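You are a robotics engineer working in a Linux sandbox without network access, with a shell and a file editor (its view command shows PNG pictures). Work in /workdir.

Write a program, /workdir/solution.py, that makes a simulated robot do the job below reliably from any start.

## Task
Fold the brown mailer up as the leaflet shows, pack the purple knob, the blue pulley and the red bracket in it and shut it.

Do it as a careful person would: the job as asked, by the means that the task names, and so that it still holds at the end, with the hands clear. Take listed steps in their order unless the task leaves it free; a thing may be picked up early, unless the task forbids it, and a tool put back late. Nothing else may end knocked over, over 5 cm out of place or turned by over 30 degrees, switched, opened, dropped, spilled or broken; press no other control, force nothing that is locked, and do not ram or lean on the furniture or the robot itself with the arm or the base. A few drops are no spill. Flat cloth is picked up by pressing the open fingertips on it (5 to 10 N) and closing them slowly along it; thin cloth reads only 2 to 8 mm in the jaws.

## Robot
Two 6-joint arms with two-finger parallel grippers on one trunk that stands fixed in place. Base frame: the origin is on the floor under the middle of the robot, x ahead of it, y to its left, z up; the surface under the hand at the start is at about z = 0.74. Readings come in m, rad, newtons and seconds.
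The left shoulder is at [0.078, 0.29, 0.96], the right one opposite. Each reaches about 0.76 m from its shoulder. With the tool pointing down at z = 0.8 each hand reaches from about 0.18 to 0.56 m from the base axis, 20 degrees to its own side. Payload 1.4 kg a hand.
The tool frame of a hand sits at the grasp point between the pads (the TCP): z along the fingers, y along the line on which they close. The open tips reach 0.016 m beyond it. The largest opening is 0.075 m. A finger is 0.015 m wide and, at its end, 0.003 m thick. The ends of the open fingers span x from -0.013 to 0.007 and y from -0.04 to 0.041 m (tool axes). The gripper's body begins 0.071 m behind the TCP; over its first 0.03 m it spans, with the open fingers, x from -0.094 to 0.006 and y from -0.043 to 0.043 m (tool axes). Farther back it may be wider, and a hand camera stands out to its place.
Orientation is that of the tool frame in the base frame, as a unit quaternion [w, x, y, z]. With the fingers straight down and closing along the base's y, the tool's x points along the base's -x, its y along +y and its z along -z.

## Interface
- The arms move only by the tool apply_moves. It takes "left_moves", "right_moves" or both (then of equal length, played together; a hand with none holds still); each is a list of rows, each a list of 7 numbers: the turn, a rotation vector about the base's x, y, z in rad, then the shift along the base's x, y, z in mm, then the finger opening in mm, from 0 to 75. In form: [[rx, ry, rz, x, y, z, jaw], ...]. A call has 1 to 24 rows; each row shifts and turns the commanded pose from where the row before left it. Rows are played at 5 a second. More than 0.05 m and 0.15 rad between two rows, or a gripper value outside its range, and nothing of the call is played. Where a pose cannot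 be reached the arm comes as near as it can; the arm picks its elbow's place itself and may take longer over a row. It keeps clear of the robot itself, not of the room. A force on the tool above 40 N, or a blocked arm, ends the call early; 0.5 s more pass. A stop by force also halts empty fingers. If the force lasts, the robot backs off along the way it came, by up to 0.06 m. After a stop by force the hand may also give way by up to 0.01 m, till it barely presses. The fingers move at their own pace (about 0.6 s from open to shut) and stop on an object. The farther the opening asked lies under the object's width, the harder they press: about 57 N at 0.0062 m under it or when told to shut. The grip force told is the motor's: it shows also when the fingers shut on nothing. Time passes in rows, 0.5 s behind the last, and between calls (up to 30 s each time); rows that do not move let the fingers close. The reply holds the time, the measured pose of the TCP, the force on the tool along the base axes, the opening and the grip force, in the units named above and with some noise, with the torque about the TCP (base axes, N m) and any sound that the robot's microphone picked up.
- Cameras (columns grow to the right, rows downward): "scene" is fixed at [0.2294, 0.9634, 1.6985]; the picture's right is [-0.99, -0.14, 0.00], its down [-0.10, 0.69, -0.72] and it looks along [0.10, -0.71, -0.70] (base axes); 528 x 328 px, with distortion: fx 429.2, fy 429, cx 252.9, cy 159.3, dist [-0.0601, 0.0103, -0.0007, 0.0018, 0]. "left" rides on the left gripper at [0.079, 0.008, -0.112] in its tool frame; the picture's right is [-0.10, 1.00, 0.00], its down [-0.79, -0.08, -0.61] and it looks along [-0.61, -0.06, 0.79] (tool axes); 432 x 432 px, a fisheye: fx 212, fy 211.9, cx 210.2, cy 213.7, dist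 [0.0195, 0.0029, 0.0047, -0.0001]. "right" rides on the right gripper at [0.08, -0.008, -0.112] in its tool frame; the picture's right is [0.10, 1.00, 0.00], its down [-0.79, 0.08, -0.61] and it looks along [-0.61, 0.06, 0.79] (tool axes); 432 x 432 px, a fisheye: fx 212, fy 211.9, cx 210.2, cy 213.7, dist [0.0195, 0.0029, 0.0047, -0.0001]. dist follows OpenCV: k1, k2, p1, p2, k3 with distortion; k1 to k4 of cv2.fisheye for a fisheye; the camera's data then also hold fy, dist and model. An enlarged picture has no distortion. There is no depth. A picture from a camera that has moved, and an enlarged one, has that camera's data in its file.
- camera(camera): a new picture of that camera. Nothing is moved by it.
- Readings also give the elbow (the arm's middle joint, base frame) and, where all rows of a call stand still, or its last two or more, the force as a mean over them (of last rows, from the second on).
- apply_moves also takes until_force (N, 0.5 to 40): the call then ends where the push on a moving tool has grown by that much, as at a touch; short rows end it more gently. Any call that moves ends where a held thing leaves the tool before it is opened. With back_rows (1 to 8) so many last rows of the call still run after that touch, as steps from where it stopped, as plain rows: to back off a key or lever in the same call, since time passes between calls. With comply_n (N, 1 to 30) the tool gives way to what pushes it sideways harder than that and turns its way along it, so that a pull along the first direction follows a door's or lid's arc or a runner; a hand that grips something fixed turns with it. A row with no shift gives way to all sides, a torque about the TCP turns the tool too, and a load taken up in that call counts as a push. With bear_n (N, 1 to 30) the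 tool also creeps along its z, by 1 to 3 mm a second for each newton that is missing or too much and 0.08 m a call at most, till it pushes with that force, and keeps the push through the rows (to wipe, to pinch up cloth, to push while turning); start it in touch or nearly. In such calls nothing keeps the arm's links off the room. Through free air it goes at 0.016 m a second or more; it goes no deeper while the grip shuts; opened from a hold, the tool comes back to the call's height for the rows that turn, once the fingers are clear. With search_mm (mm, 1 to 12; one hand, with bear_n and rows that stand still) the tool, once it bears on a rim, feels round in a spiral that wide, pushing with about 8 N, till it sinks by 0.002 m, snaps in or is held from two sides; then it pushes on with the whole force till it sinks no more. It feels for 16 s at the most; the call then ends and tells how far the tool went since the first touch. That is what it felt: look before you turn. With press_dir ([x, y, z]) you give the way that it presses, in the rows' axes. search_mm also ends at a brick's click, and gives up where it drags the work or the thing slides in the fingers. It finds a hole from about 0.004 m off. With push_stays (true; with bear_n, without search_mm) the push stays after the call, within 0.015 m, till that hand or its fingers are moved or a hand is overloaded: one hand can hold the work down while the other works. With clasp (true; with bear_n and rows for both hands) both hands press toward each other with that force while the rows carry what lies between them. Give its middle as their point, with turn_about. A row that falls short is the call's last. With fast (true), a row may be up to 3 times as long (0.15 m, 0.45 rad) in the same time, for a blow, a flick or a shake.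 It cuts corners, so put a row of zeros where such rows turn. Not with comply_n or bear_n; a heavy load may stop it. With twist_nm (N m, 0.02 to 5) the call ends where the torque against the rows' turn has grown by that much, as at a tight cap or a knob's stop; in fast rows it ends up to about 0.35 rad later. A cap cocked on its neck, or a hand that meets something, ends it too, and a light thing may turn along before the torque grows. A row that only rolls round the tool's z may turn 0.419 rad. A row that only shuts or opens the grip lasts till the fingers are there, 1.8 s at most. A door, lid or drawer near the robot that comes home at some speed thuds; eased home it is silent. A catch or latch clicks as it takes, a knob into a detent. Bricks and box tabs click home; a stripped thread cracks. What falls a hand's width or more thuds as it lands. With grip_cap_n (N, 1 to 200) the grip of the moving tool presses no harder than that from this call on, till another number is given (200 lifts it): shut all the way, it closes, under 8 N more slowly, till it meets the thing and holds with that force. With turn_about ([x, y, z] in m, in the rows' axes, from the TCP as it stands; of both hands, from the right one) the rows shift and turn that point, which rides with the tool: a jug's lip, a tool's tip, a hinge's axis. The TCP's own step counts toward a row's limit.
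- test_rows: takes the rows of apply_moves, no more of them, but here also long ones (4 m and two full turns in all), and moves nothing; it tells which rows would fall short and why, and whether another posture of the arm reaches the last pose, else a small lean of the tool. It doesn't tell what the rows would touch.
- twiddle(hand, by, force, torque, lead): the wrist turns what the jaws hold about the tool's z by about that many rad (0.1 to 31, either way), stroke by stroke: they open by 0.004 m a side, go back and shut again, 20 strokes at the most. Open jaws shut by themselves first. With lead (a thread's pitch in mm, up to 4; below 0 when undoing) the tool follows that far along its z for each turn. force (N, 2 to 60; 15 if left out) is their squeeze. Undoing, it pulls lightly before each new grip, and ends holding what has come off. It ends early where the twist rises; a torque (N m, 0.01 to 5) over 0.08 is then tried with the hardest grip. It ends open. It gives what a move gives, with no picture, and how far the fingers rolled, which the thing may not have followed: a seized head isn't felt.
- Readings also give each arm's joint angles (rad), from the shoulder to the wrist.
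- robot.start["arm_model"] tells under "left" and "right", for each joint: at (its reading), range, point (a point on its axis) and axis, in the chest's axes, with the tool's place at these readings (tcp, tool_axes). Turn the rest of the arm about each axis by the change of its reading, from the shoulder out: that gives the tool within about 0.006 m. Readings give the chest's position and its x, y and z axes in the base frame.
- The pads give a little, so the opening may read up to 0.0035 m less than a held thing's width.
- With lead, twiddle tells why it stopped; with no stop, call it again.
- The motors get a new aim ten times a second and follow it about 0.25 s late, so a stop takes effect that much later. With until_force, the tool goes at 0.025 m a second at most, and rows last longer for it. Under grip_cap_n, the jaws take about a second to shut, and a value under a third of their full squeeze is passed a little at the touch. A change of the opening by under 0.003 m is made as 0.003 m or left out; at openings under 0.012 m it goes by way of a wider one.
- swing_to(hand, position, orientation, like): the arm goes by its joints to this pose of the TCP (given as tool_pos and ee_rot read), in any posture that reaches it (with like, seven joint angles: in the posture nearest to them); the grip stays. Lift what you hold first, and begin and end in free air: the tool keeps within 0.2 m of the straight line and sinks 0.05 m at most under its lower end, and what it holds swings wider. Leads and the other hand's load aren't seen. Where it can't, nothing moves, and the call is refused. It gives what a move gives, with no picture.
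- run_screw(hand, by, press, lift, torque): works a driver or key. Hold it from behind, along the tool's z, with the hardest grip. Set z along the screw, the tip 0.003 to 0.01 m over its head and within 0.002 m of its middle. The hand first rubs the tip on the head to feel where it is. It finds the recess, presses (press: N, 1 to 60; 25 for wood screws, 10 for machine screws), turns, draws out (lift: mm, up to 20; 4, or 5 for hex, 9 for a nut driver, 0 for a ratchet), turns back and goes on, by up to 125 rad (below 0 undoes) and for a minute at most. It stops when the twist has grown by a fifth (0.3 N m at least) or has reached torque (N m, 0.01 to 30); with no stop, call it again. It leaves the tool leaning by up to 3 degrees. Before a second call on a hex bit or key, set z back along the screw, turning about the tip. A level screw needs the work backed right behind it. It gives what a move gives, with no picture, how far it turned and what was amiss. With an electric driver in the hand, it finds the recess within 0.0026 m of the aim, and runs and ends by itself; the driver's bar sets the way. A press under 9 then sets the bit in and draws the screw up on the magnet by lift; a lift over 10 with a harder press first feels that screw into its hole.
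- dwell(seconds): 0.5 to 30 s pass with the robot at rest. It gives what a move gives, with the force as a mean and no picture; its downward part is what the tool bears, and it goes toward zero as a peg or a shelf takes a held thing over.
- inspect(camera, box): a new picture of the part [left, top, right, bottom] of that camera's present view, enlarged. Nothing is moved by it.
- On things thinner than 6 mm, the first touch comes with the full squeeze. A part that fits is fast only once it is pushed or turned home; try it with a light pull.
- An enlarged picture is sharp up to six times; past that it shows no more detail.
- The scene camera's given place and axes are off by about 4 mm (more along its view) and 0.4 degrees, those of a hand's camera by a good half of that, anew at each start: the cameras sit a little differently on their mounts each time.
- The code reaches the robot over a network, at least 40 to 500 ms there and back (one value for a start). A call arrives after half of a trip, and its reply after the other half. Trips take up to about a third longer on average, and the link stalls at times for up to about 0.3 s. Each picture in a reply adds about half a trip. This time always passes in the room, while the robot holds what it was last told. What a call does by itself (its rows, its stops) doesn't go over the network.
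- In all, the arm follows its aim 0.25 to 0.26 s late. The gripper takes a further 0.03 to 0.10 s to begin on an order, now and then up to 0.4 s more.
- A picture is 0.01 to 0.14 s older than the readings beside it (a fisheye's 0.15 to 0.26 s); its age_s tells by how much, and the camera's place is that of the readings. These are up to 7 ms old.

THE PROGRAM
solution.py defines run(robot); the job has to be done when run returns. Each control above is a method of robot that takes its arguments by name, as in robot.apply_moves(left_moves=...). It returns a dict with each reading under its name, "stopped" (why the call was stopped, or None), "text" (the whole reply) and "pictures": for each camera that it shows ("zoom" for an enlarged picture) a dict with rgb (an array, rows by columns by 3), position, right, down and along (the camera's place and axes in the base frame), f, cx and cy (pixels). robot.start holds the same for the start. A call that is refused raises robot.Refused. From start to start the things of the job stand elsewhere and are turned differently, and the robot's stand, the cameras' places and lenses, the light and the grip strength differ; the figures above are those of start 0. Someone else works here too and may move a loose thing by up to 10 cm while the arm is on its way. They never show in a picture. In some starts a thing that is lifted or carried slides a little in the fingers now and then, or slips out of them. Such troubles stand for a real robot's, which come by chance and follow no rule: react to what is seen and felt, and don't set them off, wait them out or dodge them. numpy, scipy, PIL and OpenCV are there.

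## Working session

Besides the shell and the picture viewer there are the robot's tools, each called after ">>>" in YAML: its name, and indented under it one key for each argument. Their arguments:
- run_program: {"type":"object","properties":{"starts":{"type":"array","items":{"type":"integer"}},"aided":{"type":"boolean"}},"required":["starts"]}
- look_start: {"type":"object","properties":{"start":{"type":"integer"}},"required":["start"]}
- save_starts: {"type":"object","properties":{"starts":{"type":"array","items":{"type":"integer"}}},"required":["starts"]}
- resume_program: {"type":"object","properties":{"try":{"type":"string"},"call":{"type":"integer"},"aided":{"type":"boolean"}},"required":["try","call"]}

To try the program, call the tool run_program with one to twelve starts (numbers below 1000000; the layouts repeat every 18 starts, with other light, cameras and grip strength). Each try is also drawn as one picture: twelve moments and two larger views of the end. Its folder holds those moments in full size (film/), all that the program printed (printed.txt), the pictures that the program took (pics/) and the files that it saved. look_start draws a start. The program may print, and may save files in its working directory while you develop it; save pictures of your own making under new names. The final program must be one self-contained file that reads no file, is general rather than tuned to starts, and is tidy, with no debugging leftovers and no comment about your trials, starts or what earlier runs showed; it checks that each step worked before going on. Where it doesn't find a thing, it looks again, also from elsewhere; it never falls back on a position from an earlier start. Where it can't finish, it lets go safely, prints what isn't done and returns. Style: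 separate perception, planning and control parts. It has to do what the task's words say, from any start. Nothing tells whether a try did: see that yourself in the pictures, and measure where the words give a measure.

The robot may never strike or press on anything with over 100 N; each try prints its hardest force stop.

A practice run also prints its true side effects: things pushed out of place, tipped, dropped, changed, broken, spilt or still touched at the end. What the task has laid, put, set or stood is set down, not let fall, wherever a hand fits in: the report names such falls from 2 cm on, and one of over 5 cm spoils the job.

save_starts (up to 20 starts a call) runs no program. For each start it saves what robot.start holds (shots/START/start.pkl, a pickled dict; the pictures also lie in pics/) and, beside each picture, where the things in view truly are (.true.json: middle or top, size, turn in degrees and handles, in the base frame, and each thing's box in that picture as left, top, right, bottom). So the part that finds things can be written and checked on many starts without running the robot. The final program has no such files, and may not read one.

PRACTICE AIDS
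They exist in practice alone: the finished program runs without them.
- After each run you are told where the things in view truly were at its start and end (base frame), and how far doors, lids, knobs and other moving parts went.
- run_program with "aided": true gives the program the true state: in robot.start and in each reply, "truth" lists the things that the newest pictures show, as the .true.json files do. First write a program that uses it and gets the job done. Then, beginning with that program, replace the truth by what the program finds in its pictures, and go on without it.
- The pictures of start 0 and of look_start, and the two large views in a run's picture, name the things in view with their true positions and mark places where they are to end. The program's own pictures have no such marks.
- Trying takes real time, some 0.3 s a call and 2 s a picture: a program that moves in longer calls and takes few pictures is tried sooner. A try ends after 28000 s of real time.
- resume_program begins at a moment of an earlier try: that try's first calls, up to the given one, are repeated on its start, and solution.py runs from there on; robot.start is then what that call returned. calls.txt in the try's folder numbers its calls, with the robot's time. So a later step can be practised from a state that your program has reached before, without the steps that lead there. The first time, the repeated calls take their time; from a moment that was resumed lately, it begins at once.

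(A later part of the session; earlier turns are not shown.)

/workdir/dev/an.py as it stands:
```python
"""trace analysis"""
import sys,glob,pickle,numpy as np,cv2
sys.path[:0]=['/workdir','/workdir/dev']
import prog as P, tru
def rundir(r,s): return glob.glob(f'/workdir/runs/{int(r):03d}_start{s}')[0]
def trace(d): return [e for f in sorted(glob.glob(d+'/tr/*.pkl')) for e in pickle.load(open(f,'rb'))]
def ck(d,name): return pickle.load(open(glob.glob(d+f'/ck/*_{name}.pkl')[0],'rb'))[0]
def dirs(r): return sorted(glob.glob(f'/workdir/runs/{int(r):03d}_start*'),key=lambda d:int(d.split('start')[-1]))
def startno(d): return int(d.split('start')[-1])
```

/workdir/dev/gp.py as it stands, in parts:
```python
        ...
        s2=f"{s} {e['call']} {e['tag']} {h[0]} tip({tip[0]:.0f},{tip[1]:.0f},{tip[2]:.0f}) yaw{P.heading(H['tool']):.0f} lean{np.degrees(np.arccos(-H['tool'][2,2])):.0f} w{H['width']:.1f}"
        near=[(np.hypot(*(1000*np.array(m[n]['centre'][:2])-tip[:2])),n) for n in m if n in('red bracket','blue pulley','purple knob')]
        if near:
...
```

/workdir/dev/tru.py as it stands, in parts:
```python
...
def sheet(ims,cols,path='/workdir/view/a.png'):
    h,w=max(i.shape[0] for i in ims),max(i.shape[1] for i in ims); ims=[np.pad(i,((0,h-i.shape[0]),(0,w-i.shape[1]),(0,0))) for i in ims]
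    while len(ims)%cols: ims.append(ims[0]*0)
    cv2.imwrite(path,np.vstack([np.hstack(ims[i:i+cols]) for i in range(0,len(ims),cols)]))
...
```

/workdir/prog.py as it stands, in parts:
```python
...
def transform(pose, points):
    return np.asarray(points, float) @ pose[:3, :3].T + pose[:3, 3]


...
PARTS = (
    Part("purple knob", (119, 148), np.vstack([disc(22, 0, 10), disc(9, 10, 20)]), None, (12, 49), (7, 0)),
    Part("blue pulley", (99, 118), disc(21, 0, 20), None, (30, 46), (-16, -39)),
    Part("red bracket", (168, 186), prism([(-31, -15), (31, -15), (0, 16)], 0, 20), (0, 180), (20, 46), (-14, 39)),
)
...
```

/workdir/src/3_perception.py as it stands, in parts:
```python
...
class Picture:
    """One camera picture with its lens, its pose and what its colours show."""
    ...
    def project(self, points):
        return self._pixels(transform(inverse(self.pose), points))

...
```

```bash
cd /workdir; cat > dev/brk.py <<'E'
import sys,numpy as np,cv2
sys.path.insert(0,'/workdir/dev')
import an,tru,pt; P=an.P
ims=[]
for run,s,calls in ((67,29,(57,78,364)),(67,30,(45,338)),(67,24,(57,79,354))):
    tr=an.trace(an.rundir(run,s))
    for i,e in enumerate(tr):
        if e['kind']=='raw' and e['call'] in calls:
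            prev=[x for x in tr[:i] if x['kind']=='move'][-1]; nxt=[x for x in tr[i:] if x['kind']=='move'][0]
            pic=P.Picture(e['data'],prev['hands'][e['camera']]['camera'])
            pose=nxt['parts']['red bracket']; part=P.PARTS[2]
            c=pic.project(pose[:3,3][None]+[0,0,10])[0]; x0,y0=int(c[0]-50),int(c[1]-50)
            im=cv2.resize(np.ascontiguousarray(e['data']['rgb'][y0:y0+100,x0:x0+100,::-1]),None,fx=4,fy=4,interpolation=cv2.INTER_CUBIC)
            for p in (pic.project(P.transform(pose,part.hull))-[x0,y0]+.5)*4: cv2.circle(im,(int(p[0]),int(p[1])),2,(0,255,255),-1)
            cv2.putText(im,f'{s}:{e["call"]}',(4,16),0,0.55,(0,255,0),1); ims.append(im)
            t=[t for t in e['truth'] if t['name']=='red bracket']
print(t)
tru.sheet(ims,4)
E
python3 dev/brk.py; grep -n "def find_part" -B32 -A40 src/3_perception.py
```

```text
[{'name': 'red bracket', 'centre': [0.598, -0.22, 0.75], 'size': [0.044, 0.044, 0.02], 'yaw': -138.0, 'tilt': 0, 'foot_top_z': [0.74, 0.76]}]
248-    return box
249-
250-
251-def refit_box(pictures, guess, pose_spread, creases, unsure):
252-    """Fits the box round a guess from several starts; on the table, the unsure creases may have any angle."""
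253-    fold_spreads = {crease: 12 if crease in unsure else 5 for crease in creases}
254-    free = unsure if pose_spread == ON_TABLE else []
255-
256-    def best(starts):
257-        return max((fit_box(pictures, start, pose_spread, fold_spreads) for start in starts),
258-                   key=lambda sighting: sighting.hits * sighting.agreement)
259-
260-    steps = [sign * spread * axis for spread, axis in zip(pose_spread, np.eye(3)) if spread > 5 for sign in (1, -1)]
261-    starts = [guess] + [guess.placed(shift(*step) @ guess.pose) for step in steps]
262-    starts += [guess.folded(**{crease: guess[crease] + angle}) for crease in unsure for angle in (12, -12)]
263-    sighting = best(starts + [scan_folds(pictures, guess, free)])
264-    for _ in range(2):
265-        if not convincing(sighting):
266-            guess = scan_folds(pictures, search_box(pictures, guess, (120, 120, 30), (20, 20, 10)), free)
267-            sighting = best([sighting.box, guess])
268-    scanned = scan_folds(pictures, sighting.box, free)
269-    return sighting if scanned is sighting.box else best([scanned])
270-
271-
272-def part_overlap(picture, blobs, part, pose):
273-    """How well a part at this pose matches a patch of its colour, from 0 to 1."""
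274-    model = cv2.convexHull(picture.project(transform(pose, part.hull)).astype(np.float32)).reshape(-1, 2)
275-    area = cv2.contourArea(model)
276-    shared = [(cv2.intersectConvexConvex(model, blob)[0], cv2.contourArea(blob)) for blob in blobs]
277-    return max([common / (area + own - common) for common, own in shared if 0 < common <= area * 1.01], default=0.0)
278-
279-
280:def find_part(pictures, part, near=None, within=1e9):
281-    """The pose of a part that lies at table height and its best match in one picture; or None, 0."""
282-    views = [(picture, picture.blobs(part)) for picture in pictures]
283-    yaws = (0,) if part.grip_yaws is None else range(0, 360, 40)
284-
285-    def overlaps(guess):
286-        return np.array([part_overlap(picture, blobs, part, on_table(*guess)) for picture, blobs in views])
287-
288-    def cost(guess):
289-        return -np.sum(overlaps(guess) ** 2)
290-
291-    places = [picture.on_plane(blob.mean(0), TABLE + PART_HEIGHT / 2) for picture, blobs in views for blob in blobs]
292-    places = [place[:2] for place in places if place is not None and 120 < place[0] < 720 and abs(place[1]) < 720]
293-    places = [place for place in places if near is None or np.linalg.norm(place - near[:2]) < within]
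294-    if not places:
295-        return None, 0.0
296-    place = min(places, key=lambda spot: cost((*spot, 0)))
297-    fits = []
298-    for yaw in yaws:
299-        first = np.r_[place, yaw]
300-        simplex = np.vstack([first, first + np.diag([6, 6, 15])])
301-        fits.append(minimize(cost, first, method="Nelder-Mead", options={"initial_simplex": simplex, "xatol": 0.3, "fatol": 1e-3}))
302-    best = min(fits, key=lambda fit: fit.fun).x
303-    return on_table(*best), overlaps(best).max()
304-
305-
306-class TableMap:
307-    """A marked area of the table."""
308-
309-    CELL = 10.0
310-    ORIGIN = np.array([100.0, -800.0])
311-    CELLS = ORIGIN + CELL * np.stack(np.meshgrid(np.arange(75), np.arange(161), indexing="ij"), -1)
312-
313-    def __init__(self):
314-        self.marked = np.zeros(self.CELLS.shape[:2], bool)
315-
316-    def mark_bare_mat(self, picture):
317-        points = np.concatenate([self.CELLS, np.full((*self.marked.shape, 1), TABLE)], -1)
318-        steep = unit(picture.pose[:3, 3] - points)[..., 2] > 0.3
319-        self.marked |= steep & (picture.sample(picture.mat, picture.project(points)) > 0.7)
320-
```

View /workdir/view/a.png

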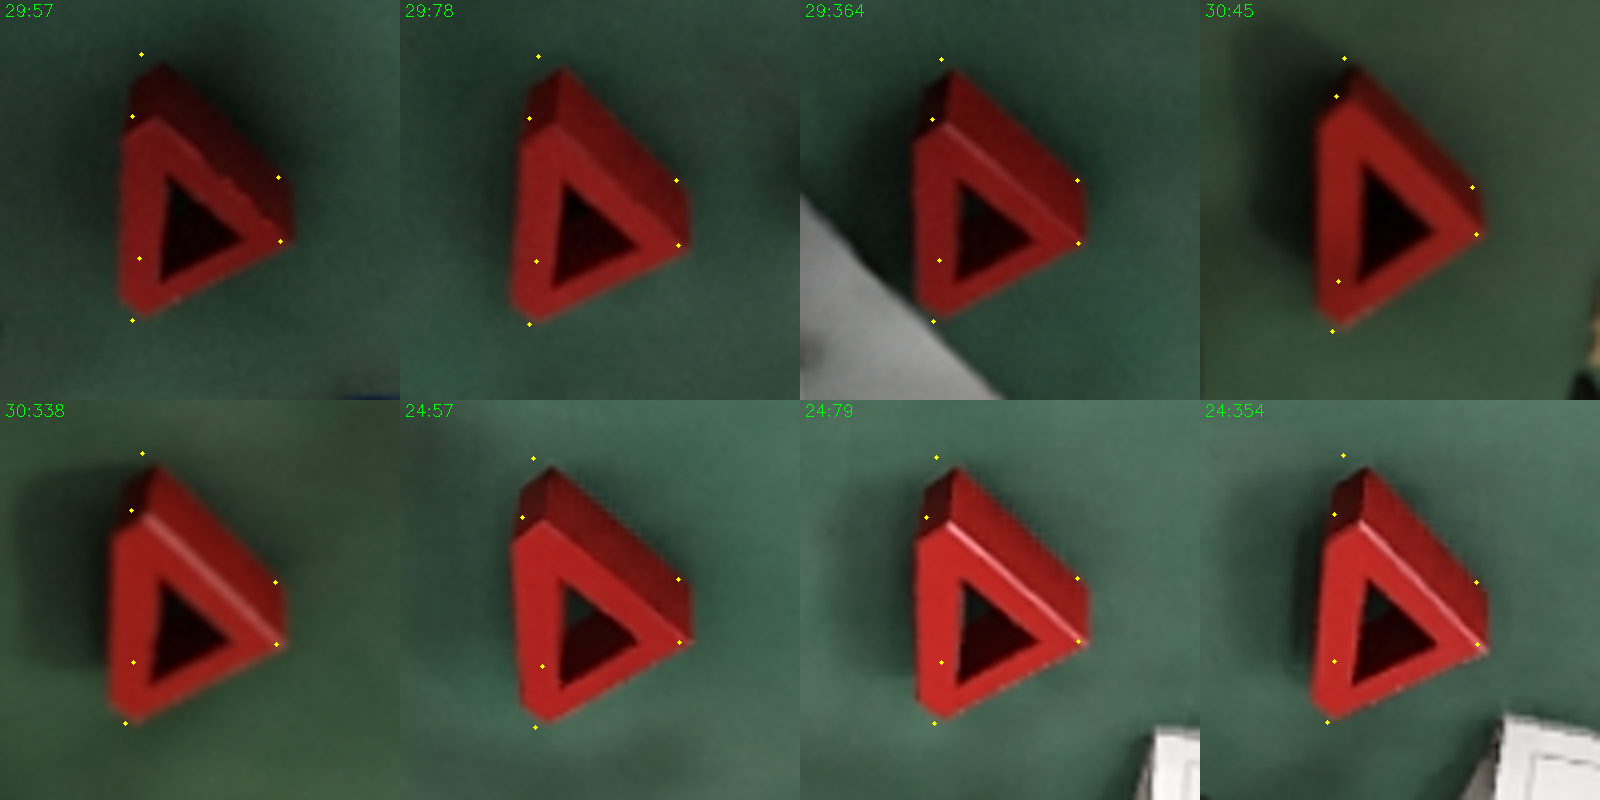

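```bash
cd /workdir; python3 dev/pt.py 67 34 50 75 | cut -c1-330; python3 dev/pt.py 67 29 60 72 | cut -c1-330;  python3 dev/pt.py 67 30 362 383 | cut -c1-330; cat dev/dryall.py; sed -n 131,270p src/2_models.py
```

```text
51 76s set_down:1978 T(286,96,-21) d[4,8,0,0,0,0] |R e-3,0,-1 r0 w40.5
53 80s set_down:1982 T(286,96,-21) d[4,8,0,0,0,0] |R e0,1,-1 r0 w49.5
   # 55 test_rows stop None heard None right hand would fall short: row 18 (row 18: the arm would meet the robot's body; short by 0.017 m and 0.105 rad; no clear posture reaches the last pose from here; it does with the tool turned by [-0
   # 56 test_rows stop None heard None right hand would fall short: row 18, 19, 20 (row 18: the arm would meet the robot's body; short by 0.017 m and 0.105 rad; no clear posture reaches the last pose from here; it does with the tool turne
   # 57 test_rows stop None heard None right hand would fall short: row 18, 19, 20 (row 18: the arm would meet the robot's body; short by 0.016 m and 0.105 rad; no clear posture reaches the last pose from here; it does with the tool turne
   # 58 test_rows stop None heard None right hand would fall short: row 18, 19, 20 (row 18: the arm would meet the robot's body; short by 0.015 m and 0.087 rad; another posture of the arm reaches the last pose)
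   # 59 test_rows stop None heard None right hand would fall short: row 18, 19, 20 (row 18: the arm would meet the robot's body; short by 0.014 m and 0.087 rad; no clear posture reaches the last pose from here; it does with the tool turne
59 80s pick:1954 T(286,96,-21) d[4,8,0,0,0,0] |R e0,1,-1 r0 w49.5
   # 59 SETBACK Setback('an arm would meet the robot or the other arm')
61 85s withdraw:1398 T(286,96,-21) d[4,8,0,0,0,0] |L e-1,-1,-3 r1 w63.7 |R e-1,2,-1 r0 w61.4
63 91s recover:2231 T(286,96,-21) d[3,8,0,0,0,0] |L e0,1,1 r0 w63.7 |R e0,0,1 r0 w61.4
65 91s LOOK recover:2231 T(286,96,-21) d[5,8,0,0,0,1] fit 283 1.00
67 96s make_room:2193 T(286,96,-21) d[5,8,0,0,0,1] |L e-1,-2,-1 r1 w0.0 |R e0,0,-1 r0 w0.0
   # 68 test_rows stop None heard None right hand would fall short: row 6 (row 6: the arm would meet the robot's body; short by 0.016 m and 0.052 rad; no clear posture reaches the last pose from here; it does with the tool turned by [-0.2
   # 69 test_rows stop None heard None right hand would fall short: row 6, 7, 8 (row 6: the arm would meet the robot's body; short by 0.014 m and 0.052 rad; no clear posture reaches the last pose from here; it does with the tool turned by
   # 70 test_rows stop None heard None right hand would fall short: row 6, 7, 8 (row 6: the arm would meet the robot's body; short by 0.013 m and 0.052 rad; no clear posture reaches the last pose from here; it does with the tool turned by
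   # 71 test_rows stop None heard None right hand would fall short: row 6 (row 6: the arm would meet the robot's body; short by 0.013 m and 0.052 rad; another posture of the arm reaches the last pose)
   # 72 test_rows stop None heard None right hand would fall short: row 6, 7, 8 (row 6: the arm would meet the robot's body; short by 0.012 m and 0.035 rad; another posture of the arm reaches the last pose)
72 96s pick:1954 T(286,96,-21) d[5,8,0,0,0,1] |R e0,0,-1 r0 w0.0
   # 72 SETBACK Setback('an arm would meet the robot or the other arm')
74 102s withdraw:1398 T(286,96,-21) d[5,8,0,0,0,1] |L e1,-1,2 r0 w30.1 |R e0,1,0 r0 w29.9
61 80s grip:1970 T(254,-44,-8) d[-4,-1,0,0,0,0] |R e-3,0,-2 r0 w0.0
   # 61 SETBACK Setback('the right hand missed the red bracket: it closed to 0.0 mm')
63 83s withdraw:1398 T(254,-44,-8) d[-4,-1,0,0,0,0] |L e-3,0,-2 r1 w64.8 |R e0,1,1 r0 w30.0
   # 64 test_rows stop None heard None right hand would fall short: row 10, 11, 12, 13, 14, 15, 16 (row 10: the arm would meet the robot's body; short by 0.008 m and 0.052 rad; no clear posture reaches the last pose from here; it does wit
   # 65 test_rows stop None heard None right hand would fall short: row 10, 11, 12, 13, 14, 15, 16 (row 10: the arm would meet the robot's body; short by 0.006 m and 0.035 rad; no clear posture reaches the last pose from here; it does wit
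   # 66 test_rows stop None heard None right hand would fall short: row 10, 11, 12, 13, 14, 15, 16 (row 10: the arm would meet the robot's body; short by 0.005 m and 0.035 rad; no clear posture reaches the last pose from here; it does wit
   # 67 test_rows stop None heard None right hand would fall short: row 10, 11, 12, 13, 14, 15, 16 (row 10: the arm would meet the robot's body; short by 0.003 m and 0.017 rad; no clear posture reaches the last pose from here; it does wit
   # 68 test_rows stop None heard None right hand would fall short: row 11, 12, 13, 14, 15, 16 (row 11: the arm would meet the robot's body; short by 0.019 m and 0.105 rad; no clear posture reaches the last pose from here; it does with th
68 83s recover:2231 T(254,-44,-8) d[-4,-1,0,0,0,0] |L e-3,0,-2 r1 w64.8 |R e0,1,1 r0 w30.0
70 86s make_room:2193 T(254,-44,-8) d[-4,-1,0,0,0,0] |L e-2,1,-1 r0 w0.0 |R e1,-1,2 r0 w0.0
72 90s pick:1954 T(254,-44,-8) d[-4,-1,0,0,0,0] |R e0,0,0 r0 w64.3
362 520s grip:1970 T(375,-19,0) d[2,0,0,0,0,1] F90 B89 o90 oR90 t82 tR80 i98 iR99 fe90 feR90 be90 beR90 |R e-1,1,3 r4 w0.0
   # 362 SETBACK Setback('the right hand missed the red bracket: it closed to 0.0 mm')
364 522s withdraw:1398 T(375,-19,0) d[2,0,0,0,0,1] |L e0,1,1 r0 w74.8 |R e-4,0,-7 r1 w29.6
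366 527s recover:2231 T(352,-30,-16) d[-21,-12,0,0,0,-15] |L e1,-2,-1 r0 w74.8 |R e-1,1,0 r0 w29.6
368 527s LOOK recover:2231 T(352,-30,-16) d[1,-1,0,0,0,0] fit 370 0.87
370 529s pack:2217 T(352,-30,-16) d[1,-1,0,0,0,0] |L e-1,-1,-2 r0 w74.8 |R e-2,0,0 r0 w29.6
372 529s LOOK pack:2217 T(352,-30,-16) d[2,-1,0,0,0,0] fit 393 0.84
   # 373 test_rows stop None heard None right hand would fall short: row 4, 5, 6, 7, 8, 9, 10, 11 (row 4: the arm would meet the robot's body; short by 0.008 m and 0.052 rad; another posture of the arm reaches the last pose)
   # 374 test_rows stop None heard None right hand would fall short: row 4, 5, 6, 7, 8, 9, 10, 11 (row 4: the arm would meet the robot's body; short by 0.005 m and 0.035 rad; another posture of the arm reaches the last pose)
   # 375 test_rows stop None heard None right hand would fall short: row 5, 6, 7, 8, 9, 10, 11 (row 5: the arm would meet the robot's body; short by 0.015 m and 0.105 rad; another posture of the arm reaches the last pose)
   # 376 test_rows stop None heard None right hand would fall short: row 5, 6, 7, 8, 9, 10, 11 (row 5: the arm would meet the robot's body; short by 0.015 m and 0.105 rad; another posture of the arm reaches the last pose)
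   # 377 test_rows stop None heard None right hand would fall short: row 5, 6, 7, 8, 9, 10, 11 (row 5: the arm would meet the robot's body; short by 0.013 m and 0.087 rad; another posture of the arm reaches the last pose)
377 529s pack:2010 T(352,-30,-16) d[2,-1,0,0,0,0] |L e-1,-1,-2 r0 w74.8 |R e-2,0,0 r0 w29.6
   # 377 SETBACK Setback('an arm would meet the robot or the other arm')
379 532s withdraw:1398 T(352,-30,-16) d[2,-1,0,0,0,0] |L e0,0,2 r0 w74.8 |R e-1,-1,2 r1 w41.6
381 534s recover:2231 T(352,-30,-16) d[2,-1,0,0,0,0] |L e0,-1,-1 r1 w74.8 |R e-3,0,-2 r0 w41.6
383 534s LOOK recover:2231 T(352,-30,-16) d[3,1,0,0,0,0] fit 409 0.89
   # 383 STEP packing the parts False
383 534s packing the parts T(352,-30,-16) d[3,1,0,0,0,0]
import sys; sys.path.insert(0,'/workdir/dev')
from dry2 import *
import dry2
from multiprocessing import Pool
def one(s):
    j=dryjob(s); b=j.bench; err=''
    for name,step in j.steps()[1:int(os.environ.get('N',99))]:
        try: step()
        except P.Setback as e: err=f'{name}: {e}'; break
    return s,err,{(tag,k):v for (tag,g),(v,k) in b.worst.items()},b.driver.rows/5
if __name__=='__main__':
    S=list(map(int,sys.argv[1:])) or list(range(18)); W={}
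    for s,err,w,t in Pool(2).map(one,S):
        if err: print(s,err)
        for (tag,k),v in w.items():
            if v<float(os.environ.get('T',0)): W.setdefault((tag,k[2:] if k[1]=='.' else k),[]).append(f'{s}{k[0] if k[1]=="." else ""}:{v:.0f}')
    for (tag,k),v in sorted(W.items(),key=lambda t:int(t[0][0].split(':')[1])): print(tag,k,*v[:6],len(v) if len(v)>6 else '')
    print('t',t)


class Kinematics:
    """The six working joints of one arm, as its readings give them."""

    JOINTS = [0, 1, 3, 4, 5, 6]
    STRAIGHTEST_ELBOW = np.radians(26)

    def __init__(self, model, chest):
        self.reference = np.array(model["at"])[self.JOINTS]
        self.limits = np.array(model["range"])[self.JOINTS]
        self.limits[2, 0] = self.STRAIGHTEST_ELBOW
        self.points = 1000 * np.array(model["point"])[self.JOINTS] + chest
        self.axes = unit(np.array(model["axis"])[self.JOINTS])
        self.tool = make_pose(nearest_rotation(np.array(model["tool_axes"]).T), 1000 * np.array(model["tcp"]) + chest)

    def chain(self, joints):
        """The tool's pose, a point on each joint's axis and the axes."""
        turn, place = np.eye(3), np.zeros(3)
        points, axes = np.empty((6, 3)), np.empty((6, 3))
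        for i, angle in enumerate(joints - self.reference):
            points[i], axes[i] = turn @ self.points[i] + place, turn @ self.axes[i]
            turn = turn @ rotation(self.axes[i] * angle)
            place = points[i] - turn @ self.points[i]
        return make_pose(turn, place) @ self.tool, points, axes

    def forward(self, joints):
        return self.chain(joints)[0]

    def tip_jacobian(self, joints):
        tool, points, axes = self.chain(joints)
        return np.cross(axes, transform(tool, [0, 0, TIP]) - points).T

    def solve(self, goal, joints, limits=None):
        """The joints nearest to a pose, and by how many mm and degrees they miss it.

        At a joint's limit the fingertip keeps its place and the turn gives way.
        """
        low, high = (self.limits if limits is None else limits).T
        joints = np.clip(joints, low, high)
        weights = np.array([1, 1, 1, 25, 25, 25.0])
        for _ in range(40):
            tool, points, axes = self.chain(joints)
            tip = transform(tool, [0, 0, TIP])
            jacobian = np.hstack([np.cross(axes, tip - points), axes]).T * weights[:, None]
            error = np.r_[transform(goal, [0, 0, TIP]) - tip, turn_between(tool, goal)] * weights
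            free = np.ones(6, bool)
            for _ in range(3):
                step, columns = np.zeros(6), jacobian[:, free]
                step[free] = np.linalg.solve(columns.T @ columns + 2 * np.eye(free.sum()), columns.T @ error)
                blocked = ((joints <= low) & (step < 0)) | ((joints >= high) & (step > 0))
                if not blocked.any():
                    break
                free &= ~blocked
            size = np.abs(step).max()
            if size < 2e-5:
                break
            joints = np.clip(joints + step * min(1, 0.25 / size), low, high)
        return joints, np.linalg.norm(error[:3]), np.degrees(np.linalg.norm(error[3:]) / 25)


class Arm:
    """Maps joint readings to where the tool and its camera truly are.

    The errors are joint offsets, a small motion of the shoulder and one of the camera on its
    mount; they are fitted to sightings of the camera's true pose. The wrist sags under gravity.
    """

    ERROR_SPREAD = np.array([0.3, 0.3, 0.4, 4, 4, 4, 20, 20, 20, 0.6, 0.6, 1.5, 2, 2, 4, 0.3, 0.3, 0.4])
    SAG_PER_NM = np.radians([0, 0.05, 0.05, 0.6, 1.4, 0])
    LINK_MASSES = np.array([1.4, 1.0, 0.45, 0.4, 0.75])
    LIMIT_MARGIN = np.radians([3, 3, 7, 3, 3, 3])
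    OFFSET_DOUBT = np.radians([0, 0, 0, 2, 2, 2])

    def __init__(self, kinematics, given_mount):
        self.kinematics = kinematics
        self.given_mount = given_mount
        self.sightings = []
        self._set_errors(np.zeros(18))

    def _set_errors(self, errors):
        shoulder = shift(*self.kinematics.points[0])
        self.errors = errors
        self.base = shoulder @ small_motion(errors[6:12]) @ inverse(shoulder)
        self.mount = self.given_mount @ small_motion(errors[12:])

    def _sag(self, joints):
        tool, points, axes = self.kinematics.chain(joints)
        centres = np.vstack([(points[1:4] + points[2:5]) / 2, points[4], transform(tool, [-40, 0, -110])])
        levers = centres[None] - points[:, None]
        torques = (levers[..., 0] * axes[:, None, 1] - levers[..., 1] * axes[:, None, 0]) * self.LINK_MASSES * 9.81e-3
        return self.SAG_PER_NM * np.triu(torques, -1).sum(1)

    def _offsets(self, joints):
        return np.radians(self.errors[:6]) + self._sag(joints)

    def tool(self, joints):
        return self.base @ self.kinematics.forward(joints + self._offsets(joints))

    def camera(self, joints):
        return self.tool(joints) @ self.mount

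    def solve(self, goal, joints):
        """The readings at which the tool truly has this pose, and the miss in mm and degrees.

        A joint's range binds its reading and its true angle alike.
        """
        for _ in range(2):
            offsets = self._offsets(joints)
            limits = self.kinematics.limits + np.c_[np.maximum(offsets, self.OFFSET_DOUBT) + self.LIMIT_MARGIN,
                                                    np.minimum(offsets, -self.OFFSET_DOUBT) - self.LIMIT_MARGIN]
            true_joints, miss, lean = self.kinematics.solve(inverse(self.base) @ goal, joints + offsets, limits)
            joints = true_joints - offsets
        return joints, miss, lean

    def learn(self, joints, camera_pose):
        """Adds a sighting and fits the errors anew; returns each sighting's remaining miss in mm."""
        self.sightings.append((joints + self._sag(joints), camera_pose))
        return self._fit()

    def forget_worst(self):
        del self.sightings[self._fit().argmax()]
        return self._fit()

    def _fit(self):
        def residuals(errors):
            self._set_errors(errors)
            misses = []
            for sagged, seen in self.sightings:
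                tool, true = self.base @ self.kinematics.forward(sagged + np.radians(errors[:6])), seen @ inverse(self.mount)
                misses.append(np.r_[true[:3, 3] - tool[:3, 3], np.degrees(turn_between(tool, true)) / 0.2])
            return np.r_[np.ravel(misses), errors / self.ERROR_SPREAD]

        best = least_squares(residuals, self.errors, x_scale=self.ERROR_SPREAD, loss="soft_l1", f_scale=2)
        self._set_errors(best.x)
        return np.linalg.norm(best.fun[:-18].reshape(-1, 6), axis=1)
```

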